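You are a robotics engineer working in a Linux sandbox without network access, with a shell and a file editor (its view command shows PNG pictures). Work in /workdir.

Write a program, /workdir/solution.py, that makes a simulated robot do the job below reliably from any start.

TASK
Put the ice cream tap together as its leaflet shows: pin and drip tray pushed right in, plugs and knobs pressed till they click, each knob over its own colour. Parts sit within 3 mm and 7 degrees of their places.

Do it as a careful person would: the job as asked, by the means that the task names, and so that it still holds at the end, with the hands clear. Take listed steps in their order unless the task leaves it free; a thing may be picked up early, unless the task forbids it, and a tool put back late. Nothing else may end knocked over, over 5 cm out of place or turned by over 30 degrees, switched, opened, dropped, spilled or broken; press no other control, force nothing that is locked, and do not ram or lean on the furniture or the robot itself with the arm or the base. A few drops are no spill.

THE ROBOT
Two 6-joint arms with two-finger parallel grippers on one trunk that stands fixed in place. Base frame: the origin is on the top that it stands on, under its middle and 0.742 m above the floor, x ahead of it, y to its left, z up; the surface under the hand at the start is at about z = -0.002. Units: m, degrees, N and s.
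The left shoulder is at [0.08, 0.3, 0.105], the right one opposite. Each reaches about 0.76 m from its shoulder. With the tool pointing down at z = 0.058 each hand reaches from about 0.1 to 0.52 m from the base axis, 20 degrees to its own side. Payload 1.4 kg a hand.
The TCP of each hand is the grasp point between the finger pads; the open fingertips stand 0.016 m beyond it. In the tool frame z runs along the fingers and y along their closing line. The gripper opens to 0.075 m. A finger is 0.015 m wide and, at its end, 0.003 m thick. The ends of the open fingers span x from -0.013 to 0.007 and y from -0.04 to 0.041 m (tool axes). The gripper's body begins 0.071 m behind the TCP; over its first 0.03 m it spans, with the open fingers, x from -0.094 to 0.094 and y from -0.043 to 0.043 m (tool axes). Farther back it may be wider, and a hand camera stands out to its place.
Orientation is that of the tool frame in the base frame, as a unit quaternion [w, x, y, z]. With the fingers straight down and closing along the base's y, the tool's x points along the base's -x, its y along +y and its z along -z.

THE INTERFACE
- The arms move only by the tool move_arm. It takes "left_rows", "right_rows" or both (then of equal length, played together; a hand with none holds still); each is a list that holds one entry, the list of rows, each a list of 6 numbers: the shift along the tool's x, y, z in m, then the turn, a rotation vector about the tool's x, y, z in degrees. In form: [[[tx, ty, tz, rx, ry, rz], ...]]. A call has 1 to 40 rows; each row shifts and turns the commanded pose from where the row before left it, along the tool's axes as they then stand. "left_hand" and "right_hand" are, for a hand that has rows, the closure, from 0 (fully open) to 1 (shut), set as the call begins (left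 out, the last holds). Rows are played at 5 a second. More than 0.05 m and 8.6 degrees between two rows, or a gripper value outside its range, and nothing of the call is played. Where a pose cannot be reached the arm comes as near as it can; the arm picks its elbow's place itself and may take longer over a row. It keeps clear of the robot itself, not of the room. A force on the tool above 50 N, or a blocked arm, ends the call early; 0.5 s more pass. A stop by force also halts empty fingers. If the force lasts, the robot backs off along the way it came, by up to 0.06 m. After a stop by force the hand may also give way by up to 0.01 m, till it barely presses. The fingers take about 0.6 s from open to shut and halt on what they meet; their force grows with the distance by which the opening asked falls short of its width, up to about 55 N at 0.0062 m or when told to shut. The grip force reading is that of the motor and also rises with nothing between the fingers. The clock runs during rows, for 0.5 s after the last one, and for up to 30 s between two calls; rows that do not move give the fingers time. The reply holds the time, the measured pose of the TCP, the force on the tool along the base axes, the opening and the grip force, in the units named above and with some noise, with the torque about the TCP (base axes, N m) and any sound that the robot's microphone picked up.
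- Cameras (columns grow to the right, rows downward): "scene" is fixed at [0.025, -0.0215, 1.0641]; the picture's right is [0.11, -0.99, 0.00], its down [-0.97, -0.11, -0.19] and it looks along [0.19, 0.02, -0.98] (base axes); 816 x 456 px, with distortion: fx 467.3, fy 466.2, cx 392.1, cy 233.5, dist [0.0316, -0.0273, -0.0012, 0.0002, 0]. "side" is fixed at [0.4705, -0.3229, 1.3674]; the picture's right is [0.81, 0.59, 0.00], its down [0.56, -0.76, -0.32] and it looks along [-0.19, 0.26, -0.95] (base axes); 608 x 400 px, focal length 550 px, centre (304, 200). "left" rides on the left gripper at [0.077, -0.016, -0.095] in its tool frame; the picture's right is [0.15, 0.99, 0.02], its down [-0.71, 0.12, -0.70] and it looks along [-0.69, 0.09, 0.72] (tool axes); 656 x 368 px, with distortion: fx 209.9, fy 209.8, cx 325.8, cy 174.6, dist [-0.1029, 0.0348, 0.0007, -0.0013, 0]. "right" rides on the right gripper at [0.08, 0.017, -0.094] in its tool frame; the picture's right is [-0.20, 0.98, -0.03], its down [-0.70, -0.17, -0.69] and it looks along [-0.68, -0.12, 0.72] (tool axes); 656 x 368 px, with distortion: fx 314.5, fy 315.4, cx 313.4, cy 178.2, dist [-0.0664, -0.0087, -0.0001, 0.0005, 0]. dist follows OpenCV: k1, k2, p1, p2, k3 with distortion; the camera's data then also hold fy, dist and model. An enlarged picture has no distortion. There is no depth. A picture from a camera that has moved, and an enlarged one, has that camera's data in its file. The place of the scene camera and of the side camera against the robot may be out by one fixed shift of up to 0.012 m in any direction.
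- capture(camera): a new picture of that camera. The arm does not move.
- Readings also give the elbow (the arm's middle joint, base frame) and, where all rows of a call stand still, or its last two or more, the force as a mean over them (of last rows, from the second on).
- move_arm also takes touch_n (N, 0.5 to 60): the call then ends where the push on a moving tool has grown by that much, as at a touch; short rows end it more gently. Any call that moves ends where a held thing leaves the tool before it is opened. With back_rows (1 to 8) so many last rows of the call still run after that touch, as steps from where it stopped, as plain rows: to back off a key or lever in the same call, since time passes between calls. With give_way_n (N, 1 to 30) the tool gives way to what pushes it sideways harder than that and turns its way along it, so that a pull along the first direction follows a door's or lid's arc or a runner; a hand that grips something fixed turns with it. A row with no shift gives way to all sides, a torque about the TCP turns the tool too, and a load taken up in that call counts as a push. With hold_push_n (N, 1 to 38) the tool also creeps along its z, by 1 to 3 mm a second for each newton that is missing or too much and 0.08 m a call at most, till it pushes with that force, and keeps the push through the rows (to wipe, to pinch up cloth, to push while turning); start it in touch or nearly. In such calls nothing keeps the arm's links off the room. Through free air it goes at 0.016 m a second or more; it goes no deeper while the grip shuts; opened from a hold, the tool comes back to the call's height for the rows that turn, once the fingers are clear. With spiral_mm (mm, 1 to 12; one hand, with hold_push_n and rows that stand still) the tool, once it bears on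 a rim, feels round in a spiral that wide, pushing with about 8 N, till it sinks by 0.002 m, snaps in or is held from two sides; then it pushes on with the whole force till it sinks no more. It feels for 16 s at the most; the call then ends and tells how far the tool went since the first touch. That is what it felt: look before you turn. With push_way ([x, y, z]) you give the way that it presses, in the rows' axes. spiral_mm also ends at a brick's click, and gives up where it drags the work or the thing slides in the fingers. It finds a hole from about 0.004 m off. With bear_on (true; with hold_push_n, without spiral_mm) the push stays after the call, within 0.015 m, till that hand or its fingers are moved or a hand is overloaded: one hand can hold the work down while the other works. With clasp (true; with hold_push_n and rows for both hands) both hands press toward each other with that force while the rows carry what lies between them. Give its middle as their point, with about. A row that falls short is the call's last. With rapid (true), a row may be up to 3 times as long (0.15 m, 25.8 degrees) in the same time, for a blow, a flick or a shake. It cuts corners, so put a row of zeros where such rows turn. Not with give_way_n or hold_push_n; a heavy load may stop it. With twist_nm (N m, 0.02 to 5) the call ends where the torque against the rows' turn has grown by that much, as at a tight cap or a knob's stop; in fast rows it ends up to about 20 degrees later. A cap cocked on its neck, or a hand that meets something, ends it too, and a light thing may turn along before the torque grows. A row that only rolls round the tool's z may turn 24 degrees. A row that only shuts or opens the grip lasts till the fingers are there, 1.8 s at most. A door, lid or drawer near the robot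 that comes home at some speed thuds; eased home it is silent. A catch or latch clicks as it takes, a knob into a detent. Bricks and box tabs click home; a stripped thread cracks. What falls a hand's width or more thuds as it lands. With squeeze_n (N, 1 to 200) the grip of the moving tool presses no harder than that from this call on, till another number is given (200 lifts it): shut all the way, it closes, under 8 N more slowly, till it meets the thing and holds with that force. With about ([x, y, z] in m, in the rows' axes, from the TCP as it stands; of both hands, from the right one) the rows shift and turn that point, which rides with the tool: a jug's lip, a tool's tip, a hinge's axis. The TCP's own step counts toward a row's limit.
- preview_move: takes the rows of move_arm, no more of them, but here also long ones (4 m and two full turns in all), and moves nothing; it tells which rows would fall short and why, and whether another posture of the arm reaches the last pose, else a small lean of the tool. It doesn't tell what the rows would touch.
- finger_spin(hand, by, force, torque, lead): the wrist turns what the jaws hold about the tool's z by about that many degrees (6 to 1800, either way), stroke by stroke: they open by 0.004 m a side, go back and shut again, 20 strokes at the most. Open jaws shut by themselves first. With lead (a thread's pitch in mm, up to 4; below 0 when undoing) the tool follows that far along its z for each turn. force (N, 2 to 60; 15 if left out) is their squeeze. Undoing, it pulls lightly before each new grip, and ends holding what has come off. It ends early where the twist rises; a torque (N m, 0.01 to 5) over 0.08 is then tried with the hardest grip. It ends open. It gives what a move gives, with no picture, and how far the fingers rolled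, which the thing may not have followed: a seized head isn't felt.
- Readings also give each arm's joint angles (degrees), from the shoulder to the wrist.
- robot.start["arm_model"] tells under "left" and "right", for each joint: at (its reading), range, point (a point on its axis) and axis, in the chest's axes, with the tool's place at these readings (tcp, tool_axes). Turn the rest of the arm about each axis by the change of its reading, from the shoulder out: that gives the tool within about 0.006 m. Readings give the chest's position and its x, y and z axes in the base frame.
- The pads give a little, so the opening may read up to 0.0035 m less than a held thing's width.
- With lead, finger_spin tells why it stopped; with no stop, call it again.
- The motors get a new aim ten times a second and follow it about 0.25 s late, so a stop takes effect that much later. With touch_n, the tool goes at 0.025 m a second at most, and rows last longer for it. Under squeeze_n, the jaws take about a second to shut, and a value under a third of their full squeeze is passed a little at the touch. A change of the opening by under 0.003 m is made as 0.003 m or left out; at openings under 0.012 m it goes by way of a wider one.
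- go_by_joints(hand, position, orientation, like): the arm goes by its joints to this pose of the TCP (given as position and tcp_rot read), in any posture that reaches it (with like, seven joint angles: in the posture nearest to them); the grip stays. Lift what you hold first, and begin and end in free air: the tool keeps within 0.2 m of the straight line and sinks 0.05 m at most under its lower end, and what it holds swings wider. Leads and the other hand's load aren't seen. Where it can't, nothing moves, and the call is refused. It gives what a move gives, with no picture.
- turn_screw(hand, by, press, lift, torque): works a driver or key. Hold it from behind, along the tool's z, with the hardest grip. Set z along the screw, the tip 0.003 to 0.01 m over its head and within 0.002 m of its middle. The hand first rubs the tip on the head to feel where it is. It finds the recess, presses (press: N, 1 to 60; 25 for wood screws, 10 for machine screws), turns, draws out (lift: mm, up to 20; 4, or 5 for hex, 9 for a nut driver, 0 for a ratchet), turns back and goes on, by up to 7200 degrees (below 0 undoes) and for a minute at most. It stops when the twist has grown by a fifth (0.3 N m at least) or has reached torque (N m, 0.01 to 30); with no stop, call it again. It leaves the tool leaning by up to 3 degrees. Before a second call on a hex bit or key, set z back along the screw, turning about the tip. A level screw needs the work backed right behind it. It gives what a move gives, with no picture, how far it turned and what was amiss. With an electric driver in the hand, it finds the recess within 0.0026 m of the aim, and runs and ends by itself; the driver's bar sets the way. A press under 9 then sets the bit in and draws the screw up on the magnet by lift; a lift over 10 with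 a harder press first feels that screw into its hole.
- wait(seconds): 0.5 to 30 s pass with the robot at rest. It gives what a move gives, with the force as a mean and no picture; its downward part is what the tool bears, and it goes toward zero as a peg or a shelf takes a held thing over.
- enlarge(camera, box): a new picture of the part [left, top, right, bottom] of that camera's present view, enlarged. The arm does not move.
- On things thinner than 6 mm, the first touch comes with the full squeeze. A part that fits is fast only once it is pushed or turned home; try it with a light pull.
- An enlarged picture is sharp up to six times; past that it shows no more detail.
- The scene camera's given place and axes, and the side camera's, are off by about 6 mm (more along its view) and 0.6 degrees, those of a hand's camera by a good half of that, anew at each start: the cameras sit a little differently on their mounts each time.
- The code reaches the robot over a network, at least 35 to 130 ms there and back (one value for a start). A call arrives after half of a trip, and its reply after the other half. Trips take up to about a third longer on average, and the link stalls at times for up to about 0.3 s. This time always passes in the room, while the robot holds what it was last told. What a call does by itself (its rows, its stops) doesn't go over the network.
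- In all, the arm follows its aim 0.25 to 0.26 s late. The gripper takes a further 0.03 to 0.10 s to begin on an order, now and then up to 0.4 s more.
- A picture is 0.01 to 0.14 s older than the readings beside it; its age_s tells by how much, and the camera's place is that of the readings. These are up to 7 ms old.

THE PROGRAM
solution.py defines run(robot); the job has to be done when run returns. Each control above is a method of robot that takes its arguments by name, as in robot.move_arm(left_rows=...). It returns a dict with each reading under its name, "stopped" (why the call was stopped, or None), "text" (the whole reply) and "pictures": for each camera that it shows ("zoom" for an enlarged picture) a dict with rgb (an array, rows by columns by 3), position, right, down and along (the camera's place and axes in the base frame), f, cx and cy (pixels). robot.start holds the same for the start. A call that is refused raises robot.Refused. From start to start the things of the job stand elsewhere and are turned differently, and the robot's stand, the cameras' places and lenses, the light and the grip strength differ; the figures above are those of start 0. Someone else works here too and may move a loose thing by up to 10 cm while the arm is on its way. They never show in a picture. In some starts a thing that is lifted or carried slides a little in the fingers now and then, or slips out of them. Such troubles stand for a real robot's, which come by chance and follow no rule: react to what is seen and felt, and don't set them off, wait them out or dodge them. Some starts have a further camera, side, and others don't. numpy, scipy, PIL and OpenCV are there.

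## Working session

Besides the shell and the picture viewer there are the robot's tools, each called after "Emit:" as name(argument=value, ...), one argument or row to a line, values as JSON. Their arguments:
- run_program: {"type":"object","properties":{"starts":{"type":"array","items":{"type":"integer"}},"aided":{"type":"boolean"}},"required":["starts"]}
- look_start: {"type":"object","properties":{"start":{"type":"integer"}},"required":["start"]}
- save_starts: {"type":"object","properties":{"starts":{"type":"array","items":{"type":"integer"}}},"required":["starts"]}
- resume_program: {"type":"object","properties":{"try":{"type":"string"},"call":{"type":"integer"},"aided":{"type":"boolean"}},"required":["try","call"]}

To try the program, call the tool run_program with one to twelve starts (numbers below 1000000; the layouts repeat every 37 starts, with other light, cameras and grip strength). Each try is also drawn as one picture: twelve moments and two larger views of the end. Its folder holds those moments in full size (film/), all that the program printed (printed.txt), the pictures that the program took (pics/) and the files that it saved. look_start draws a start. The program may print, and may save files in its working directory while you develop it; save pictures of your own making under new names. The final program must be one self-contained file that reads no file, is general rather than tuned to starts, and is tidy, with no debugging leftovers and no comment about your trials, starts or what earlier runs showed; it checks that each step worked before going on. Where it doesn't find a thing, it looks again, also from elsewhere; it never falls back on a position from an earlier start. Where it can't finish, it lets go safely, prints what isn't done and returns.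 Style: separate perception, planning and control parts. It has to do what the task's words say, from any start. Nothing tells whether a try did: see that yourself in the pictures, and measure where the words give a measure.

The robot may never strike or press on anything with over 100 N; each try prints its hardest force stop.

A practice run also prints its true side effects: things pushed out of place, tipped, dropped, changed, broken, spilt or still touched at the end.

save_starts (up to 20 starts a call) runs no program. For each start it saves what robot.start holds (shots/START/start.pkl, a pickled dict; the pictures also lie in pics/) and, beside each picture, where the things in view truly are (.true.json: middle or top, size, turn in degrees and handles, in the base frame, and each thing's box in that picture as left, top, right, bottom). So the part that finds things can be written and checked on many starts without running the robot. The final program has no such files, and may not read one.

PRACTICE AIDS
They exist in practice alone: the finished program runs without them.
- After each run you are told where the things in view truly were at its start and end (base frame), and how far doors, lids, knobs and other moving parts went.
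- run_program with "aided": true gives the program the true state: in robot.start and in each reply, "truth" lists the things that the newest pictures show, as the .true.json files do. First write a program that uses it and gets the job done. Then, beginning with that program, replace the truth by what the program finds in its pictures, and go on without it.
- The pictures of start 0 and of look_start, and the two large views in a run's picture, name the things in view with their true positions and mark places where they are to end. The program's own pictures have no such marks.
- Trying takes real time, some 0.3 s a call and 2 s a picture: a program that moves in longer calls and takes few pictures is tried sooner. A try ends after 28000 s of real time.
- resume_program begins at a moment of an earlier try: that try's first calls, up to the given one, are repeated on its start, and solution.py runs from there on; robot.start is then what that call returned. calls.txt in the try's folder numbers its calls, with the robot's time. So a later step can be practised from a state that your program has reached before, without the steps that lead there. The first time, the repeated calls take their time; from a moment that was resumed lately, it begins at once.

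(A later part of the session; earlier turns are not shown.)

```bash
cd /workdir; grep -v "^{'left_rows" runs/003_start0/printed.txt | grep -v "^right_\|^chest" | head -64; head -5 runs/003_start0/calls.txt; python3 - <<'EOF'
import json,glob
for s in range(20):
    d=json.load(open(f'shots/{s}/pics/000_scene.true.json'))
    n={}
    for t in d['things']: n.setdefault(t['name'],t['size'])
    print(s,[n[k] for k in ('draw valve','draw lever','pivot pin','drip tray','lever knob','bleed plug')])
EOF
```

```text
/workdir/runs/003_start0 2 3.13.15 (main, Aug  5 2026, 12:25:43) [GCC 15.3.0] ['Refused', 'start']
    0.8 [0.395, 0.2955, 0.1204] [-0.007, 0.0, 1.0, -0.004] [-0.4, 0.6, -0.1] [0.5, 24.8, 0.0, 75.5, 80.5, 89.6, 0.5] None
t: 0.8
left_position: [0.395, 0.2955, 0.1204]
left_tcp_rot: [-0.007, 0.0, 1.0, -0.004]
left_force: [-0.4, 0.6, -0.1]
left_mean force: [-0.29, -0.18, 0.01]
left_torque: [-0.01, -0.01, 0.0]
left_width: 0.0749
left_finger_force: 0.1
left_joint angles: [0.5, 24.8, 0.0, 75.5, 80.5, 89.6, 0.5]
left_elbow: [0.1909, 0.299, 0.3451]
left joints allow a turn about the tool's z of: [120.0, -120.0]
['stopped', 'text', 't', 'left_position', 'left_tcp_rot', 'left_force', 'left_mean force', 'left_torque', 'left_width', 'left_finger_force', 'left_joint angles', 'left_elbow', 'right_position', 'right_tcp_rot', 'right_force', 'right_mean force', 'right_torque', 'right_width', 'right_finger_force', 'right_joint angles', 'right_elbow', "left joints allow a turn about the tool's z of", 'chest position', 'chest axes', 'truth', 'pictures']
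left hand would fall short: row 1 (row 1: joint 4 at its end (1 is at the shoulder); short by 0.27 m and 0.0 degrees; no clear posture reaches the last pose from here) ['stopped', 'text', 'left hand would fall short', 'truth', 'pictures']
every row is in reach
    2.0 [0.395, 0.2955, 0.1204] [-0.007, 0.0, 1.0, -0.004] [-0.3, 0.4, -0.8] [0.5, 24.8, 0.0, 75.5, 80.5, 89.6, 0.5] None
    3.1 [0.3561, 0.2957, 0.1199] [-0.011, 0.0, 1.0, -0.004] [3.0, 0.0, 1.4] [0.5, 16.0, 0.0, 87.7, 77.5, 89.6, 0.5] None
    4.0 [0.356, 0.2957, 0.1199] [-0.011, 0.0, 1.0, -0.004] [3.7, -0.2, 1.2] [0.5, 16.0, 0.0, 87.7, 77.5, 89.6, 0.5] None
    6.7 [0.356, 0.2957, 0.1199] [-0.011, 0.0, 1.0, -0.004] [2.6, -0.7, 2.0] [0.5, 16.0, 0.0, 87.7, 77.5, 89.6, 0.5] None
every row is in reach
    7.7 [0.3559, 0.2961, 0.1199] [-0.011, 0.0, 1.0, -0.004] [2.2, 0.0, 1.2] [0.5, 16.0, 0.0, 87.7, 77.5, 89.6, 0.5] None
    8.6 [0.3558, 0.2964, 0.1195] [-0.011, 0.0, 1.0, -0.003] [3.4, -1.3, 0.4] [0.4, 16.0, 0.0, 87.7, 77.5, 89.6, 0.4] None
    9.4 [0.355, 0.2969, 0.1192] [-0.012, 0.0, 1.0, -0.003] [3.8, -0.3, 0.9] [0.4, 15.9, 0.0, 87.9, 77.5, 89.6, 0.4] None
    10.3 [0.3553, 0.2983, 0.1193] [-0.011, -0.001, 1.0, -0.003] [2.2, 0.1, 0.4] [0.1, 16.0, 0.0, 87.9, 77.5, 89.6, 0.2] None
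    11.1 [0.3552, 0.2989, 0.1191] [-0.011, -0.001, 1.0, -0.003] [2.1, -0.8, 0.6] [0.0, 16.0, 0.0, 87.9, 77.5, 89.7, 0.1] None
    12.0 [0.3553, 0.2997, 0.1191] [-0.011, -0.001, 1.0, -0.003] [3.0, -0.7, 1.0] [-0.2, 16.0, 0.0, 87.9, 77.5, 89.7, -0.1] None
    12.9 [0.3554, 0.3014, 0.1193] [-0.011, -0.001, 1.0, -0.003] [2.6, -1.5, 1.0] [-0.4, 16.0, 0.0, 87.9, 77.5, 89.7, -0.3] None
    13.7 [0.3554, 0.3018, 0.1193] [-0.011, -0.001, 1.0, -0.003] [2.7, -0.5, 0.6] [-0.5, 16.0, 0.0, 87.9, 77.5, 89.7, -0.4] None
    14.6 [0.3554, 0.3018, 0.1193] [-0.011, -0.001, 1.0, -0.003] [3.4, 0.4, 1.2] [-0.5, 16.0, 0.0, 87.9, 77.5, 89.7, -0.4] None
    15.5 [0.3554, 0.3014, 0.1193] [-0.011, 0.0, 1.0, -0.003] [2.9, -0.3, 0.7] [-0.4, 16.0, 0.0, 87.9, 77.5, 89.7, -0.4] None
    16.4 [0.3551, 0.301, 0.1192] [-0.011, 0.001, 1.0, -0.003] [2.3, -0.3, 0.3] [-0.3, 16.0, 0.0, 87.9, 77.5, 89.7, -0.4] None
    17.2 [0.3554, 0.3007, 0.1191] [-0.011, 0.001, 1.0, -0.003] [1.5, 0.4, 0.4] [-0.2, 16.0, 0.0, 87.9, 77.4, 89.6, -0.4] None
    18.1 [0.3554, 0.3005, 0.1191] [-0.011, 0.001, 1.0, -0.003] [1.2, 0.6, 0.6] [-0.2, 16.0, 0.0, 87.9, 77.4, 89.6, -0.3] None
    19.0 [0.3554, 0.2998, 0.1192] [-0.011, 0.0, 1.0, -0.003] [1.3, 1.4, 0.1] [-0.1, 16.0, 0.0, 87.9, 77.4, 89.6, -0.2] None
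    19.8 [0.3555, 0.2983, 0.1191] [-0.011, 0.001, 1.0, -0.003] [0.9, 0.5, 0.1] [0.1, 16.0, 0.0, 87.9, 77.4, 89.6, 0.0] None
    20.7 [0.3555, 0.2976, 0.1194] [-0.011, 0.0, 1.0, -0.003] [1.6, 1.3, -0.7] [0.3, 16.0, 0.0, 87.9, 77.4, 89.6, 0.2] None
    21.6 [0.3555, 0.2975, 0.1194] [-0.011, 0.001, 1.0, -0.003] [0.7, 0.8, 0.1] [0.3, 16.0, 0.0, 87.9, 77.4, 89.6, 0.2] None
    22.5 [0.3554, 0.2971, 0.1194] [-0.011, 0.001, 1.0, -0.003] [-0.2, 1.1, -0.4] [0.4, 16.0, 0.0, 87.9, 77.5, 89.6, 0.3] None
    23.4 [0.355, 0.2966, 0.1202] [-0.013, 0.001, 1.0, -0.003] [-0.4, 1.0, -1.6] [0.4, 16.0, 0.0, 87.7, 77.8, 89.6, 0.3] None
    24.2 [0.3547, 0.2965, 0.1207] [-0.012, 0.001, 1.0, -0.004] [-1.0, -0.1, -1.3] [0.4, 16.0, 0.0, 87.5, 77.9, 89.6, 0.3] None
    25.1 [0.3548, 0.2966, 0.1219] [-0.013, 0.001, 1.0, -0.003] [-0.7, 0.8, -0.6] [0.4, 16.0, 0.0, 87.3, 78.2, 89.6, 0.3] None
    25.9 [0.3546, 0.2965, 0.1227] [-0.013, 0.001, 1.0, -0.003] [-1.2, 0.1, -2.0] [0.4, 16.0, 0.0, 87.1, 78.4, 89.6, 0.3] None
    26.9 [0.3548, 0.2965, 0.1236] [-0.012, 0.001, 1.0, -0.003] [-0.8, 0.3, -2.0] [0.4, 16.0, 0.0, 86.9, 78.6, 89.6, 0.3] None
    27.7 [0.3545, 0.2964, 0.1236] [-0.013, 0.001, 1.0, -0.003] [0.2, 1.0, -0.8] [0.4, 16.0, 0.0, 86.9, 78.6, 89.6, 0.3] None
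    28.6 [0.3545, 0.2964, 0.1236] [-0.013, 0.001, 1.0, -0.003] [-0.4, 0.5, -0.7] [0.4, 16.0, 0.0, 86.9, 78.6, 89.6, 0.3] None
    29.5 [0.3547, 0.2964, 0.1235] [-0.012, 0.001, 1.0, -0.003] [1.1, 0.8, 0.3] [0.4, 16.0, 0.0, 86.9, 78.6, 89.6, 0.3] None
    30.3 [0.3548, 0.2965, 0.1235] [-0.012, 0.001, 1.0, -0.003] [1.2, 0.1, -0.6] [0.4, 16.0, 0.0, 86.9, 78.6, 89.6, 0.3] None
    31.2 [0.3548, 0.2965, 0.1235] [-0.012, 0.001, 1.0, -0.003] [1.2, 0.4, 0.3] [0.4, 16.0, 0.0, 86.9, 78.6, 89.6, 0.3] None
    32.1 [0.3553, 0.2964, 0.1234] [-0.011, 0.001, 1.0, -0.003] [2.8, 1.0, 1.2] [0.4, 15.9, 0.0, 86.9, 78.4, 89.6, 0.3] None
    33.0 [0.3557, 0.2967, 0.1229] [-0.011, 0.001, 1.0, -0.003] [2.0, 0.2, 0.7] [0.4, 16.0, 0.0, 87.1, 78.2, 89.6, 0.3] None
    33.9 [0.3552, 0.2965, 0.1209] [-0.011, 0.001, 1.0, -0.003] [4.1, 0.1, 1.1] [0.4, 15.9, 0.0, 87.5, 77.8, 89.6, 0.3] None
    34.7 [0.3554, 0.2965, 0.1205] [-0.01, 0.001, 1.0, -0.003] [2.1, 0.5, 1.4] [0.4, 15.9, 0.0, 87.6, 77.7, 89.6, 0.3] None
0.4900689125061035 taken ['stopped', 'text', 'taken', 'truth', 'pictures']
0.40282368659973145 0.95 times; it has an f, cx and cy of its own ['stopped', 'text', '0.95 times; it has an f, cx and cy of its own', 'truth', 'pictures'] {'position': array([0.2789, 0.2817, 0.2179]), 'right': array([-0.149 ,  0.9885, -0.0253]), 'down': array([0.7216, 0.1263, 0.6808]), 'along': array([ 0.6762,  0.0833, -0.7321]), 'f': 199.1, 'cx': 324.9, 'cy': 176.4, 'age_s': 0.031}
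1.2785124778747559 t: 37.7
left_position: [0.3554, 0.2965, 0.1205]
left_tcp_rot: [-0.01, 0.001, 1.0, -0.003]
left_force: [3.7, -0.2, 1.2]
left_mean force: [2.26, 0.47, 0.97]
left_torque: [0.02, 0.03, -0.07]
left_width: 0.0749
left_finger_force: 0.0
left_joint angles: [0.4, 15.9, 0.0, 87.6, 77.7, 89.6, 0.3]
1 0.8 s move_arm
2 0.9 s preview_move
3 1.1 s preview_move
4 2.0 s move_arm
5 3.1 s move_arm
0 [[0.026, 0.026, 0.085], [0.02, 0.038, 0.063], [0.171, 0.018, 0.018], [0.158, 0.067, 0.02], [0.025, 0.025, 0.033], [0.022, 0.022, 0.038]]
1 [[0.026, 0.026, 0.086], [0.02, 0.039, 0.064], [0.174, 0.019, 0.019], [0.16, 0.068, 0.02], [0.025, 0.025, 0.034], [0.022, 0.022, 0.039]]
2 [[0.026, 0.026, 0.085], [0.02, 0.038, 0.064], [0.173, 0.018, 0.018], [0.159, 0.068, 0.02], [0.025, 0.025, 0.034], [0.022, 0.022, 0.039]]
3 [[0.026, 0.026, 0.086], [0.02, 0.039, 0.064], [0.175, 0.019, 0.019], [0.161, 0.068, 0.02], [0.025, 0.025, 0.034], [0.022, 0.022, 0.039]]
4 [[0.025, 0.025, 0.084], [0.019, 0.037, 0.062], [0.169, 0.018, 0.018], [0.155, 0.066, 0.019], [0.024, 0.024, 0.033], [0.021, 0.021, 0.038]]
5 [[0.025, 0.025, 0.082], [0.019, 0.037, 0.061], [0.165, 0.018, 0.018], [0.152, 0.065, 0.019], [0.024, 0.024, 0.032], [0.021, 0.021, 0.037]]
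6 [[0.025, 0.025, 0.084], [0.02, 0.038, 0.063], [0.17, 0.018, 0.018], [0.156, 0.066, 0.02], [0.024, 0.024, 0.033], [0.022, 0.022, 0.038]]
7 [[0.028, 0.028, 0.093], [0.022, 0.042, 0.069], [0.187, 0.02, 0.02], [0.173, 0.073, 0.022], [0.027, 0.027, 0.037], [0.024, 0.024, 0.042]]
8 [[0.026, 0.026, 0.085], [0.02, 0.038, 0.063], [0.171, 0.018, 0.018], [0.157, 0.067, 0.02], [0.025, 0.025, 0.033], [0.022, 0.022, 0.038]]
9 [[0.026, 0.026, 0.086], [0.02, 0.039, 0.064], [0.174, 0.019, 0.019], [0.161, 0.068, 0.02], [0.025, 0.025, 0.034], [0.022, 0.022, 0.039]]
10 [[0.027, 0.027, 0.09], [0.021, 0.04, 0.067], [0.182, 0.019, 0.019], [0.167, 0.071, 0.021], [0.026, 0.026, 0.036], [0.023, 0.023, 0.041]]
11 [[0.025, 0.025, 0.082], [0.019, 0.037, 0.061], [0.166, 0.018, 0.018], [0.153, 0.065, 0.019], [0.024, 0.024, 0.033], [0.021, 0.021, 0.037]]
12 [[0.026, 0.026, 0.088], [0.02, 0.039, 0.065], [0.177, 0.019, 0.019], [0.163, 0.069, 0.02], [0.025, 0.025, 0.035], [0.022, 0.022, 0.04]]
13 [[0.026, 0.026, 0.085], [0.02, 0.038, 0.063], [0.171, 0.018, 0.018], [0.157, 0.067, 0.02], [0.025, 0.025, 0.033], [0.022, 0.022, 0.038]]
14 [[0.025, 0.025, 0.083], [0.019, 0.037, 0.062], [0.168, 0.018, 0.018], [0.154, 0.066, 0.019], [0.024, 0.024, 0.033], [0.021, 0.021, 0.038]]
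15 [[0.027, 0.027, 0.088], [0.02, 0.039, 0.065], [0.177, 0.019, 0.019], [0.163, 0.069, 0.02], [0.026, 0.026, 0.035], [0.022, 0.022, 0.04]]
16 [[0.024, 0.024, 0.08], [0.019, 0.036, 0.06], [0.162, 0.017, 0.017], [0.149, 0.063, 0.019], [0.023, 0.023, 0.032], [0.02, 0.02, 0.036]]
17 [[0.024, 0.024, 0.079], [0.018, 0.036, 0.059], [0.16, 0.017, 0.017], [0.148, 0.063, 0.018], [0.023, 0.023, 0.031], [0.02, 0.02, 0.036]]
18 [[0.026, 0.026, 0.085], [0.02, 0.038, 0.063], [0.172, 0.018, 0.018], [0.159, 0.067, 0.02], [0.025, 0.025, 0.034], [0.022, 0.022, 0.039]]
19 [[0.027, 0.027, 0.088], [0.02, 0.039, 0.065], [0.177, 0.019, 0.019], [0.163, 0.069, 0.02], [0.026, 0.026, 0.035], [0.022, 0.022, 0.04]]
```

```bash
cd /workdir; cat > tmp/k.py <<'EOF'
import pickle,numpy as np
from scipy.spatial.transform import Rotation as Ro
np.set_printoptions(precision=4,suppress=True,linewidth=150)
for s in (0,5,19):
  d=pickle.load(open(f'shots/{s}/start.pkl','rb'))
  print(d['chest position'],d['left_position'],d['right_position'])
  for h in ('left','right'):
    m=d['arm_model'][h]
    P=np.array(m['point']);A=np.array(m['axis']);at=np.array(m['at']);tcp=np.array(m['tcp']);R=np.array(m['tool_axes']).T
    want=np.array([0,0,0,90,0,90,0.])
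    for j in (0,1,3,4,5,6):
        r=Ro.from_rotvec(A[j]/np.linalg.norm(A[j])*np.radians(want[j]-at[j])).as_matrix()
        p=P[j].copy()
        P[j+1:]=(P[j+1:]-p)@r.T+p;A[j+1:]=A[j+1:]@r.T;tcp=r@(tcp-p)+p;R=r@R
    if s==0: print(h);print(np.hstack([P,A]));print(tcp);print(R)
    else: print(tcp)
for s in range(20):
  d=pickle.load(open(f'shots/{s}/start.pkl','rb'))
  o=[]
  for h in ('left','right'):
    q=d[h+'_tcp_rot'];R=Ro.from_quat(q[1:]+q[:1]).as_matrix();p=d['pictures'][h]
    o+=[R.T@(p['position']-d[h+'_position']),(R.T@p['along']).round(2),(R.T@p['right']).round(2)]
  print(s,*o)
EOF
python3 tmp/k.py
```

```text
[-0.0001, 0.0, 0.105] [0.395, 0.2955, 0.1204] [0.3962, -0.2949, 0.1237]
left
[[ 0.06    0.3    -0.0409  0.      0.     -1.    ]
 [ 0.08    0.3     0.      0.      1.      0.    ]
 [ 0.08    0.3     0.      0.      0.      0.    ]
 [ 0.0799  0.3     0.264   0.      1.     -0.    ]
 [ 0.325   0.2999  0.324   0.      1.     -0.    ]
 [ 0.3989  0.3     0.3635 -0.     -0.      1.    ]
 [ 0.4343  0.3     0.324  -1.      0.     -0.0001]]
[0.5653 0.3    0.28  ]
[[ 0.0001  0.      1.    ]
 [ 0.0002  1.     -0.    ]
 [-1.      0.0001  0.0001]]
right
[[ 0.06   -0.3    -0.0409  0.      0.      1.    ]
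 [ 0.08   -0.3    -0.      0.      1.0001  0.    ]
 [ 0.08   -0.3    -0.      0.      0.      0.    ]
 [ 0.0799 -0.3     0.264   0.      1.0001 -0.    ]
 [ 0.325  -0.3     0.3241  0.      1.0001 -0.    ]
 [ 0.3989 -0.3     0.3636  0.0001 -0.     -1.    ]
 [ 0.4343 -0.3     0.324   1.      0.      0.0001]]
[ 0.5653 -0.3001  0.28  ]
[[ 0.     -0.      1.    ]
 [-0.0001  1.      0.    ]
 [-1.     -0.      0.0001]]
[-0.0, 0.0001, 0.1049] [0.3955, 0.2949, 0.1257] [0.3941, -0.2955, 0.1286]
[0.5653 0.3    0.28  ]
[ 0.5653 -0.3     0.2801]
[-0.0002, -0.0002, 0.1048] [0.3959, 0.2952, 0.1236] [0.3051, -0.2957, 0.127]
[0.5653 0.3    0.2801]
[ 0.5653 -0.3     0.2801]
0 [ 0.0787 -0.0158 -0.0959] [-0.69  0.09  0.72] [0.15 0.99 0.02] [ 0.0806  0.0176 -0.0942] [-0.68 -0.12  0.72] [-0.2   0.98 -0.03]
1 [ 0.0779 -0.013  -0.0951] [-0.64  0.17  0.74] [ 0.18  0.98 -0.07] [ 0.0772  0.0121 -0.0951] [-0.64 -0.2   0.74] [-0.31  0.95 -0.02]
2 [ 0.0781 -0.0098 -0.0965] [-0.57  0.14  0.81] [ 0.18  0.98 -0.05] [ 0.0807  0.0155 -0.0993] [-0.67 -0.21  0.71] [-0.26  0.96  0.03]
3 [ 0.0811 -0.015  -0.0996] [-0.62  0.07  0.78] [0.14 0.99 0.03] [ 0.0803  0.0187 -0.0948] [-0.65 -0.07  0.76] [-0.24  0.96 -0.11]
4 [ 0.0874 -0.0152 -0.0979] [-0.65  0.12  0.75] [0.22 0.97 0.03] [ 0.0845  0.0162 -0.0939] [-0.65 -0.17  0.74] [-0.25  0.97 -0.  ]
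5 [ 0.0876 -0.011  -0.1004] [-0.61  0.07  0.79] [0.22 0.97 0.08] [ 0.0818  0.0133 -0.0983] [-0.61 -0.2   0.76] [-0.23  0.97  0.07]
6 [ 0.0827 -0.0111 -0.099 ] [-0.59  0.19  0.79] [ 0.26  0.97 -0.04] [ 0.0844  0.0212 -0.0924] [-0.66 -0.21  0.72] [-0.27  0.96  0.04]
7 [ 0.0818 -0.014  -0.0976] [-0.59  0.09  0.8 ] [ 0.12  0.99 -0.02] [ 0.0739  0.022  -0.0943] [-0.65 -0.19  0.73] [-0.23  0.97  0.04]
8 [ 0.0836 -0.02   -0.0994] [-0.66  0.16  0.73] [ 0.23  0.97 -0.01] [ 0.0798  0.0119 -0.094 ] [-0.65 -0.15  0.75] [-0.28  0.96 -0.05]
9 [ 0.0845 -0.0108 -0.0952] [-0.65  0.12  0.75] [0.25 0.97 0.05] [ 0.0763  0.0223 -0.097 ] [-0.71 -0.13  0.7 ] [-0.24  0.97 -0.06]
10 [ 0.0864 -0.0167 -0.0971] [-0.63  0.11  0.77] [0.22 0.97 0.05] [ 0.0776  0.0107 -0.0959] [-0.66 -0.2   0.73] [-0.22  0.97  0.06]
11 [ 0.0784 -0.0116 -0.0958] [-0.65  0.14  0.74] [ 0.21  0.98 -0.  ] [ 0.0787  0.0165 -0.094 ] [-0.58 -0.16  0.8 ] [-0.23  0.97  0.03]
12 [ 0.0856 -0.0156 -0.0971] [-0.61  0.18  0.77] [ 0.28  0.96 -0.01] [ 0.0848  0.0198 -0.0987] [-0.59 -0.13  0.8 ] [-0.21  0.98  0.  ]
13 [ 0.0825 -0.0117 -0.1008] [-0.62  0.12  0.78] [0.23 0.97 0.04] [ 0.0782  0.016  -0.0971] [-0.67 -0.2   0.71] [-0.26  0.97  0.02]
14 [ 0.0854 -0.013  -0.099 ] [-0.6   0.07  0.8 ] [ 0.1   1.   -0.01] [ 0.0825  0.0152 -0.0966] [-0.66 -0.18  0.73] [-0.29  0.96 -0.03]
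15 [ 0.0801 -0.0205 -0.098 ] [-0.69  0.18  0.7 ] [ 0.25  0.97 -0.01] [ 0.0777  0.0109 -0.0953] [-0.65 -0.11  0.76] [-0.14  0.99  0.03]
16 [ 0.0872 -0.0164 -0.0983] [-0.64  0.17  0.75] [ 0.25  0.97 -0.02] [ 0.0787  0.0107 -0.0947] [-0.58 -0.15  0.8 ] [-0.26  0.97 -0.01]
17 [ 0.0834 -0.0122 -0.095 ] [-0.64  0.12  0.76] [ 0.14  0.99 -0.04] [ 0.0828  0.0118 -0.099 ] [-0.64 -0.13  0.76] [-0.22  0.98 -0.02]
18 [ 0.0805 -0.0179 -0.0945] [-0.61  0.14  0.78] [0.26 0.97 0.03] [ 0.0799  0.0158 -0.0951] [-0.63 -0.08  0.77] [-0.14  0.99 -0.01]
19 [ 0.0853 -0.013  -0.0996] [-0.61  0.06  0.79] [0.22 0.97 0.09] [ 0.0825  0.0148 -0.0936] [-0.67 -0.11  0.73] [-0.2   0.98 -0.03]
```

```bash
cd /workdir; mkdir -p src dev; cat > src/a_geometry.py <<'EOF'
import itertools
import math

import cv2
import numpy as np
from scipy import ndimage
from scipy.spatial.transform import Rotation

# ======================================================================================
# Geometry and kinematics
# ======================================================================================

MM = 1e-3
DEG = math.pi / 180
EX, EY, EZ = np.eye(3)
HANDS = ('left', 'right')


def unit(v):
    v = np.asarray(v, float)
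    return v / (np.linalg.norm(v, axis=-1, keepdims=True) + 1e-12)


def norm(v):
    return float(np.linalg.norm(v))


def wrap(angle):
    return (angle + math.pi) % (2 * math.pi) - math.pi


def angle_between(a, b):
    return math.atan2(norm(np.cross(a, b)), float(np.dot(a, b)))


def rot(vector):
    """The rotation matrix of a rotation vector."""
    return cv2.Rodrigues(np.asarray(vector, float).reshape(3, 1))[0]


def rotvec(matrix):
    return Rotation.from_matrix(matrix).as_rotvec()


def rot_about(axis, angles):
    """Rotation matrices about the coordinate axis 0, 1 or 2, for an array of angles."""
    angles = np.asarray(angles, float)
    i, j = (axis + 1) % 3, (axis + 2) % 3
    out = np.zeros(angles.shape + (3, 3))
    out[..., axis, axis] = 1
    out[..., i, i] = out[..., j, j] = np.cos(angles)
    out[..., j, i] = np.sin(angles)
    out[..., i, j] = -out[..., j, i]
    return out


def rot_between(a, b):
    """The smallest rotation that takes direction a to direction b."""
    return rot(unit(np.cross(a, b)) * angle_between(a, b))


def pose(rotation=None, position=(0, 0, 0)):
    rotation = np.eye(3) if rotation is None else np.asarray(rotation, float)
    position = np.asarray(position, float)
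    out = np.zeros(np.broadcast_shapes(rotation.shape[:-2], position.shape[:-1]) + (4, 4))
    out[..., :3, :3] = rotation
    out[..., :3, 3] = position
    out[..., 3, 3] = 1
    return out


def shift(vector):
    return pose(None, vector)


def inverse(frame):
    turned = np.swapaxes(frame[..., :3, :3], -1, -2)
    return pose(turned, -(turned @ frame[..., :3, 3:])[..., 0])


def apply(frame, points):
    return np.asarray(points, float) @ frame[:3, :3].T + frame[:3, 3]


def small_motion(twist):
    """The pose of a shift (first three numbers) and a turn (last three)."""
    return pose(rot(twist[3:6]), twist[:3])


def twist_between(a, b):
    """The shift and turn from pose a to pose b, along the axes of a."""
    step = inverse(a) @ b
    return np.concatenate([step[:3, 3], rotvec(step[:3, :3])])


def blend(a, b, share):
    return a @ small_motion(twist_between(a, b) * share)


def turned_about(frame, rotation, point):
    return pose(rotation, point - rotation @ point) @ frame


def heading(direction):
    return math.atan2(direction[1], direction[0])


def level(angle):
    return np.array([math.cos(angle), math.sin(angle), 0.0])


def tool_axes(facing, lean):
    """Tool axes with a level closing line. The hand camera looks along `facing`; the fingers
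    lean that way from straight down by `lean`."""
    return rot_about(2, facing) @ rot_about(1, math.pi - np.asarray(lean, float))


class Kinematics:
    """One arm in closed form. Zero angles: upper arm up, forearm and fingers ahead."""

    def __init__(self, model, chest):
        used = [0, 1, 3, 4, 5, 6]
        zero = np.array([0, 0, 90, 0, 90, 0.0])
        points = np.array(model['point'], float)[used] + chest
        axes = unit(np.array(model['axis'], float)[used])
        tcp = np.array(model['tcp'], float) + chest
        for j, change in enumerate((zero - np.array(model['at'])[used]) * DEG):
            turn = rot(axes[j] * change)
            points[j + 1:] = (points[j + 1:] - points[j]) @ turn.T + points[j]
            axes[j + 1:] = axes[j + 1:] @ turn.T
            tcp = turn @ (tcp - points[j]) + points[j]
        signs = np.sign(axes[range(6), [2, 1, 1, 1, 2, 0]])
        ends = (np.array(model['range'], float)[used] - zero[:, None]) * signs[:, None] * DEG
        self.low, self.high = ends.min(1), ends.max(1)
        self.base = np.array([points[0, 0], points[0, 1], points[1, 2]])
        self.shoulder = points[1, 0] - points[0, 0]
        self.upper = points[2, 2] - points[1, 2]
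        self.fore = (points[3] - points[2]) * [1, 0, 1]
        self.wrist = points[4, 0] - points[3, 0]
        self.grip = np.array([points[5, 2] - tcp[2], 0, tcp[0] - points[4, 0]])

    def chain(self, q):
        """Tool poses, and a point on each joint's axis with that axis, for joint angles (..., 6)."""
        q = np.asarray(q, float)
        r1 = rot_about(2, q[..., 0])
        r2 = r1 @ rot_about(1, q[..., 1])
        r3 = r2 @ rot_about(1, q[..., 2])
        r4 = r3 @ rot_about(1, q[..., 3])
        r5 = r4 @ rot_about(2, q[..., 4])
        tool = r5 @ rot_about(0, q[..., 5]) @ rot_about(1, math.pi / 2)
        p2 = self.base + r1[..., 0] * self.shoulder
        p3 = p2 + r2[..., 2] * self.upper
        p4 = p3 + r3 @ self.fore
        p5 = p4 + r4[..., 0] * self.wrist
        points = np.stack([np.broadcast_to(self.base, p2.shape), p2, p3, p4, p5, p5], -2)
        axes = np.stack([r1[..., 2], r1[..., 1], r1[..., 1], r1[..., 1], r4[..., 2], r5[..., 0]], -2)
        return pose(tool, p5 + tool @ self.grip), points, axes

    def forward(self, q):
        return self.chain(q)[0]

    def jacobian(self, q):
        tool, points, axes = self.chain(q)
        return np.vstack([np.cross(axes, tool[:3, 3] - points).T, axes.T])

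    def solve(self, tools):
        """Joint angles for tool poses (..., 4, 4), and the angle left to the nearest limit
        (below zero where the pose is out of reach)."""
        axes = tools[..., :3, :3]
        centre = tools[..., :3, 3] - axes @ self.grip - self.base
        q1 = np.arctan2(centre[..., 1], centre[..., 0])
        local = rot_about(2, -q1) @ axes
        q5 = np.arcsin(np.clip(local[..., 1, 2], -1, 1))
        pitch = np.arctan2(-local[..., 2, 2], local[..., 0, 2])
        rest = rot_about(2, -q5) @ rot_about(1, -pitch) @ local
        q6 = np.arctan2(rest[..., 2, 1], rest[..., 1, 1])
        out = np.hypot(centre[..., 0], centre[..., 1]) - self.shoulder - self.wrist * np.cos(pitch)
        up = centre[..., 2] + self.wrist * np.sin(pitch)
        fore, span = norm(self.fore), np.hypot(out, up) + 1e-9
        cosine = (span ** 2 - self.upper ** 2 - fore ** 2) / (2 * self.upper * fore)
        bend = np.arccos(np.clip(cosine, -1, 1))
        q2 = np.arctan2(out, up) - np.arctan2(fore * np.sin(bend), self.upper + fore * np.cos(bend))
        q3 = bend - math.atan2(self.fore[0], self.fore[2])
        q = np.stack([q1, q2, q3, wrap(pitch - q2 - q3), q5, q6], -1)
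        room = np.minimum(q - self.low, self.high - q).min(-1)
        return q, np.minimum(room, 0.5 * (bend - 22 * DEG) - 3 * np.maximum(cosine - 1, 0))
EOF
cat > dev/basic.py <<'EOF'
import sys,pickle,time
sys.path.insert(0,'/workdir/src')
from a_geometry import *
np.set_printoptions(precision=4,suppress=True,linewidth=160)
class B:
    def __init__(s,robot,hand):
        s.r=robot;s.h=hand;s.k=Kinematics(robot.start['arm_model'][hand],np.array(robot.start['chest position']));s.up(robot.start)
        p=robot.start['pictures'][hand]
        s.mount=inverse(s.T)@pose(np.array([p['right'],p['down'],p['along']]).T,p['position'])
    def up(s,r):
        s.last=r;q=r[s.h+'_tcp_rot'];s.T=pose(Rotation.from_quat(q[1:]+q[:1]).as_matrix(),r[s.h+'_position']);s.q=s.k.solve(s.T)[0]
    def play(s,Ts,**k):
        rows=[];c=s.T
        for T in Ts:
            t=twist_between(c,T);n=int(max(1,np.ceil(max(norm(t[:3])/.045,norm(t[3:])/(8*DEG)))));a=c
            for i in range(n):
                b=blend(c,T,(i+1)/n);t=twist_between(a,b);rows.append(list(t[:3])+list(t[3:]/DEG));a=b
            c=T
        rows.append([0]*6)
        for i in range(0,len(rows),40):
            s.rows(rows[i:i+40],**k)
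            if s.last['stopped']: print('STOP',s.last['stopped']);break
        return s.last
    def rows(s,rows,**k):
        if 'hand' in k: k[s.h+'_hand']=k.pop('hand')
        s.up(s.r.move_arm(**{s.h+'_rows':[[[float(x) for x in r] for r in rows]]},**k));return s.last
    def joint(s,T):
        q,m=s.k.solve(T);assert m>0,(q/DEG,m/DEG)
        n=int(np.abs(q-s.q).max()/(6*DEG))+1
        return s.play(s.k.forward(np.linspace(s.q,q,n+1)[1:]))
    def look_pose(s,cam,target,off=22,roll=None):
        d=unit(np.array(target,float)-cam);best=None
        v=np.array([-math.sin(off*DEG),0,math.cos(off*DEG)])
        for r in (range(-90,91,10) if roll is None else [roll]):
            R0=tool_axes(heading(d),angle_between(d,-EZ)-off*DEG);R=rot(d*r*DEG)@R0
            T=pose(R,cam-R@s.mount[:3,3]);q,m=s.k.solve(T)
            sc=min(m/DEG,8)-abs(r)*.05
            if m>2*DEG and (best is None or sc>best[0]): best=(sc,T)
        return None if best is None else best[1]
    def box(s,pts):
        p=s.r.start['pictures'][s.h];c=apply(inverse(s.T@s.mount),pts);x=c[:,:2]/c[:,2:];r2=(x**2).sum(1,keepdims=True)
        x=x*(1+p['dist'][0]*r2+p['dist'][1]*r2**2);u=x*p['f']+[p['cx'],p['cy']]
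        a=np.clip(u.min(0),0,[600,330]);b=np.clip(u.max(0),a+30,[656,368]);return [int(v) for v in (*a,*b)]
def cube(c,h): return np.array(c)+np.array(list(itertools.product((-1,1),repeat=3)))*h
EOF
cat > tmp/k2.py <<'EOF'
import sys;sys.path.insert(0,'/workdir/dev')
from basic import *
class R: start=pickle.load(open('shots/0/start.pkl','rb'))
for h in HANDS:
    b=B(R,h);print(b.q/DEG,R.start['arm_model'][h]['at'],twist_between(b.T,b.k.forward(b.q)),b.k.__dict__)
b=B(R,'left')
# reach map: for radius, height: list of (heading, lean range)
for z in (0.012,0.07,0.15,0.2):
  for r in (0.12,0.2,0.3,0.4,0.46,0.52):
    o=[]
    for hd in (0,30,60,90,120,150,180):
        L=np.arange(-90,91,5);T=pose(tool_axes(np.full(len(L),hd*DEG),L*DEG),b.k.base*[1,1,0]+[r,0,z]);q,m=b.k.solve(T);ok=L[m>4*DEG]
        seg=np.split(ok,np.where(np.diff(ok)>5)[0]+1)
        o.append(f"{hd}:"+','.join(f"{s[0]}..{s[-1]}" for s in seg if len(s)))
    print(z,r,'  '.join(x.ljust(14) for x in o))
EOF
python3 tmp/k2.py
```

```text
[ -0.4764  24.7813 -14.515   80.532   -0.465   -0.4732] [0.53, 24.76, 0.01, 75.52, 80.5, 89.63, 0.53] [-0. -0. -0.  0. -0.  0.] {'low': array([-3.0194, -1.5359, -1.5359, -1.5359, -1.5359, -2.0595]), 'high': array([2.5831, 2.0595, 1.4835, 1.5359, 1.5359, 2.0595]), 'base': array([0.0599, 0.3   , 0.105 ]), 'shoulder': np.float64(0.0200009943583926), 'upper': np.float64(0.2640365158609752), 'fore': array([ 0.245, -0.   ,  0.06 ]), 'wrist': np.float64(0.07396897787371076), 'grip': array([0.044 , 0.    , 0.1664])}
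[  0.5499  25.4795 -16.1943  81.8557   0.4704   0.6598] [0.58, 25.57, 0.0, 73.72, 81.94, 89.6, 0.64] [-0.  0. -0. -0. -0. -0.] {'low': array([-2.5831, -1.5359, -1.5359, -1.5359, -1.5359, -2.0595]), 'high': array([3.0194, 2.0595, 1.4835, 1.5359, 1.5359, 2.0595]), 'base': array([ 0.0599, -0.3   ,  0.105 ]), 'shoulder': np.float64(0.020000999823105353), 'upper': np.float64(0.2640338688873865), 'fore': array([ 0.245, -0.   ,  0.06 ]), 'wrist': np.float64(0.07396916216844523), 'grip': array([0.044 , 0.    , 0.1663])}
0.012 0.12 0:-60..40       30:-65..55      60:-75..45      90:-90..30      120:-90..10     150:-90..-15    180:          
0.012 0.2 0:-40..45       30:-45..55      60:-60..65      90:-80..35      120:-90..5      150:            180:          
0.012 0.3 0:-25..60       30:-30..70      60:-40..80      90:-70..45      120:-85..0      150:            180:          
0.012 0.4 0:-10..75       30:-10..80      60:-20..85      90:-60..50      120:-75..-5     150:            180:          
0.012 0.46 0:5..80         30:5..85        60:-5..90       90:-45..50      120:-70..-5     150:            180:          
0.012 0.52 0:20..85        30:20..90       60:25..90       90:             120:-60..-10    150:            180:          
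0.07 0.12 0:-35..45       30:-40..50      60:-50..45      90:-75..30      120:-90..10     150:-90..-15    180:          
0.07 0.2 0:-25..65       30:-30..75      60:-40..65      90:-65..35      120:-85..5      150:-60..-40    180:          
0.07 0.3 0:-15..70       30:-15..80      60:-30..80      90:-60..45      120:-85..0      150:            180:          
0.07 0.4 0:0..85         30:-5..85       60:-10..85      90:-50..45      120:-75..-5     150:            180:          
0.07 0.46 0:10..90        30:10..90       60:5..90        90:-20..20      120:-70..-5     150:            180:          
0.07 0.52 0:25..90        30:25..90       60:35..90       90:             120:-60..-15    150:            180:          
0.15 0.12 0:5..55         30:10..40       60:             90:             120:            150:            180:          
0.15 0.2 0:0..75         30:0..85        60:-5..55       90:-10..10      120:-65..-5     150:-80..-40    180:          
0.15 0.3 0:0..85         30:0..90        60:0..80        90:-25..20      120:-85..0      150:            180:          
0.15 0.4 0:10..90        30:10..90       60:15..85       90:             120:-75..-5     150:            180:          
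0.15 0.46 0:20..90        30:20..90       60:30..90       90:             120:-70..-15    150:            180:          
0.15 0.52 0:35..90        30:35..90       60:55..90       90:             120:-60..-35    150:            180:          
0.2 0.12 0:25..55        30:             60:             90:             120:            150:            180:          
0.2 0.2 0:15..80        30:15..85       60:             90:             120:            150:-80..-40    180:          
0.2 0.3 0:15..90        30:15..90       60:25..80       90:             120:-80..-20    150:            180:          
0.2 0.4 0:20..90        30:20..90       60:35..85       90:             120:-75..-25    150:            180:          
0.2 0.46 0:30..90        30:30..90       60:45..90       90:             120:-70..-30    150:            180:          
0.2 0.52 0:40..90        30:45..90       60:65..90       90:             120:-60..-45    150:            180:          
```

```bash
cd /workdir; cat > solution.py <<'EOF'
import sys;sys.path.insert(0,'/workdir/dev')
from basic import *
def run(robot):
    data=[]
    def snap(cam,box,tag,b=None):
        p=robot.enlarge(camera=cam,box=box)['pictures']['zoom'];p.update(cam=cam,tag=tag)
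        if b: p.update(T=b.T,q=b.q,force=b.last[b.h+'_force'],torque=b.last[b.h+'_torque'])
        data.append(p);cv2.imwrite(f'v{len(data)-1:02d}_{cam}_{tag}.png',p['rgb'][...,::-1])
    snap('scene',[345,120,445,215],'body');snap('side',[305,195,395,295],'body')
    C=np.array([0.395,0.02,0.09])
    for h,sg in (('left',1),('right',-1)):
        b=B(robot,h);home=pose(tool_axes(sg*20*DEG,35*DEG),[0.3,sg*0.36,0.25])
        snap(h,[0,0,656,368],'start',b)
        b.play([pose(tool_axes(0,15*DEG),[0.33,sg*0.29,0.19])]);b.joint(home)
        cams=[(0.25,0.2,0.33),(0.3,0.17,0.28),(0.36,0.2,0.28),(0.42,0.22,0.27),(0.40,0.3,0.2),(0.3,0.25,0.2),(0.2,0.15,0.38),(0.27,0.08,0.33),(0.2,0.05,0.27),(0.17,0.1,0.2),(0.3,0.1,0.42),(0.33,0.1,0.3)]
        for c in cams:
            c=np.array(c)*[1,sg,1]
            T=b.look_pose(c,C)
            if T is None or T[2,3]<0.12: print('skip',c);continue
            b.joint(T);print(h,c,b.q/DEG,twist_between(T,b.T))
            snap(h,b.box(cube([0.39,0.02,0.065],[0.075,0.095,0.065])),'body',b)
        b.joint(home)
    pickle.dump(data,open('data.pkl','wb'))
EOF
```

```text
(no output)
```

Emit:
run_program(
  starts=[0],
)

```text
start 0: the program ran to its end; ended at 83 s after 54 calls; force stops 0; side effects: none; picture: runs/004_start0/film.png
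truly, at the start (base frame, m): draw valve middle [0.157, 0.192, 0.041], turned -23.0 degrees; draw lever middle [0.191, 0.241, 0.03], turned 77.0 degrees; draw valve middle [0.434, 0.16, 0.041], turned 148.0 degrees; draw lever middle [0.126, -0.024, 0.03], turned -4.0 degrees; draw valve middle [0.331, -0.132, 0.041], turned 38.0 degrees; draw lever middle [0.505, -0.099, 0.03], turned -20.0 degrees; pivot pin middle [0.385, -0.19, 0.005], turned -172.0 degrees; drip tray middle [0.228, 0.001, 0.008], turned -73.0 degrees; lever knob middle [0.44, 0.299, 0.015], turned 136.0 degrees; lever knob middle [0.286, 0.232, 0.011], turned 29.0 degrees; lever knob middle [0.248, 0.164, 0.011], turned 163.0 degrees; bleed plug middle [0.197, -0.158, 0.017], turned 73.0 degrees; bleed plug middle [0.37, 0.171, 0.008], turned -67.0 degrees; spindle nut middle [0.287, 0.335, 0.009], turned 130.0 degrees; sump filter middle [0.356, 0.428, 0.026], turned 149.0 degrees; pump roller middle [0.301, -0.432, 0.055], turned 138.0 degrees
truly, at the end (base frame, m): draw valve middle [0.157, 0.192, 0.041], turned -23.0 degrees; draw lever middle [0.191, 0.241, 0.03], turned 77.0 degrees; draw valve middle [0.434, 0.16, 0.041], turned 148.0 degrees; draw lever middle [0.126, -0.024, 0.03], turned -4.0 degrees; draw valve middle [0.331, -0.132, 0.041], turned 38.0 degrees; draw lever middle [0.505, -0.099, 0.03], turned -20.0 degrees; pivot pin middle [0.385, -0.19, 0.005], turned -172.0 degrees; drip tray middle [0.228, 0.001, 0.008], turned -73.0 degrees; lever knob middle [0.44, 0.299, 0.015], turned 136.0 degrees; lever knob middle [0.286, 0.232, 0.011], turned 29.0 degrees; lever knob middle [0.248, 0.164, 0.011], turned 163.0 degrees; bleed plug middle [0.197, -0.158, 0.017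], turned 73.0 degrees; bleed plug middle [0.37, 0.171, 0.008], turned -67.0 degrees; thumb nut middle [0.242, -0.41, 0.1], turned -42.0 degrees; pump cover middle [0.286, -0.449, 0.074], turned -42.0 degrees; thumb nut middle [0.33, -0.488, 0.1], turned -42.0 degrees
0.22 0.27] [-26.2214   9.8503 -15.406   74.3982 -22.4851  91.6134] [ 0.      0.0012  0.0004  0.0001  0.006  -0.0059]
left [0.4 0.3 0.2] [ -5.4898  10.6903  -8.6181  76.7581 -46.3144  89.8208] [-0.0033  0.0023 -0.0045 -0.0129 -0.0035  0.0297]
left [0.3  0.25 0.2 ] [-15.8714  -5.1093  12.4931  52.5655 -34.2296  41.6129] [ 0.0028 -0.0005  0.0025  0.0239 -0.0021 -0.0206]
left [0.2  0.15 0.38] [ -8.9812 -13.6498   3.0223  77.6211 -33.5447 -54.3741] [ 0.0013  0.0012  0.0047 -0.0078 -0.0019  0.0048]
left [0.27 0.08 0.33] [-21.0221   8.0435 -13.7235  77.8967 -20.631  -54.443 ] [ 0.0012  0.0025 -0.0077  0.013  -0.0032 -0.0132]
left [0.2  0.05 0.27] [-47.9486  11.3163 -18.7193  76.8535  16.0264 -36.4349] [-0.0016 -0.0005  0.0016 -0.0007 -0.0038 -0.0026]
left [0.17 0.1  0.2 ] [-51.9475 -13.0924  19.7096  45.5161  21.2054 -24.9468] [-0.0011 -0.0014  0.0027  0.0009  0.0115  0.001 ]
skip [0.3  0.1  0.42]
left [0.33 0.1  0.3 ] [-57.7364  19.2056 -19.739   74.1844  23.0335  61.3806] [ 0.0008 -0.0017 -0.0022 -0.0129  0.0014 -0.0073]
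right [ 0.25 -0.2   0.33] [ 45.4198  -0.6315 -17.7192  78.1696  -6.0017 -36.8611] [ 0.0025 -0.0045  0.0029  0.0134  0.0014  0.0212]
right [ 0.3  -0.17  0.28] [ 34.1931  15.7217 -27.5804  78.9267  11.9205 -28.1516] [ 0.0014  0.0022 -0.0008  0.0059  0.0087 -0.0247]
right [ 0.36 -0.2   0.28] [ 32.7667  12.0883 -21.8524  74.9986  15.6764 -60.2188] [-0.     -0.0004  0.0044 -0.0098  0.0054  0.0237]
right [ 0.42 -0.22  0.27] [ 24.9999   9.7102 -17.2033  74.1301  26.9529 -90.2843] [-0.0009 -0.0009  0.0005 -0.0042  0.0053 -0.003 ]
right [ 0.4 -0.3  0.2] [  4.5443  11.0628 -10.1873  77.6885  48.8509 -90.1839] [-0.0043 -0.0033 -0.0046  0.018  -0.0027 -0.0334]
right [ 0.3  -0.25  0.2 ] [ 14.7674  -5.9617  11.9653  54.0956  38.2995 -44.4782] [ 0.0032  0.0013  0.0003 -0.0242 -0.0021  0.024 ]
right [ 0.2  -0.15  0.38] [10.0275 -9.8364  0.2201 78.1235 37.5132 47.7404] [ 0.0005 -0.0003  0.0054  0.0055  0.0042 -0.0038]
right [ 0.27 -0.08  0.33] [ 20.5624   9.2301 -12.1556  74.2622  27.5842  51.082 ] [ 0.0007 -0.002  -0.0058 -0.0058 -0.0022  0.0124]
right [ 0.2  -0.05  0.27] [ 49.4032  12.2289 -20.3591  73.9552 -12.8348  27.5833] [-0.001  -0.0007  0.0018 -0.0045 -0.003   0.0131]
right [ 0.17 -0.1   0.2 ] [ 53.1863 -13.5854  19.6437  42.7125 -17.2785  17.9121] [-0.0014  0.0011  0.0012  0.0018  0.0099 -0.0123]
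skip [ 0.3  -0.1   0.42]
right [ 0.33 -0.1   0.3 ] [ 54.8874  22.1883 -30.412   77.4109 -15.3253 -54.1097] [ 0.0039  0.0002 -0.0022  0.0169  0.0063  0.0075]
```

```bash
cd /workdir; cat > dev/mont.py <<'EOF'
import sys,cv2,numpy as np,os
def mont(ims,cols,w,names=None):
    h=int(w*368/656);out=[]
    for i,im in enumerate(ims):
        s=min(w/im.shape[1],h/im.shape[0]);r=cv2.resize(im,None,fx=s,fy=s,interpolation=cv2.INTER_AREA if s<1 else cv2.INTER_CUBIC)[:h,:w]
        c=np.zeros((h,w,3),np.uint8);c[:r.shape[0],:r.shape[1]]=r
        if names: cv2.putText(c,str(names[i]),(3,14),0,0.45,(0,0,0),3);cv2.putText(c,str(names[i]),(3,14),0,0.45,(0,255,255),1)
        out.append(c)
    while len(out)%cols: out.append(out[0]*0)
    return np.vstack([np.hstack(out[i:i+cols]) for i in range(0,len(out),cols)])
if __name__=='__main__':
    cols,w=int(sys.argv[1]),int(sys.argv[2]);fs=sys.argv[3:]
    cv2.imwrite('/workdir/tmp/m.png',mont([cv2.imread(f) for f in fs],cols,w,[os.path.basename(f)[:-4] for f in fs]))
EOF
python3 dev/mont.py 4 480 runs/004_start0/v*body.png
```

```text
(no output)
```

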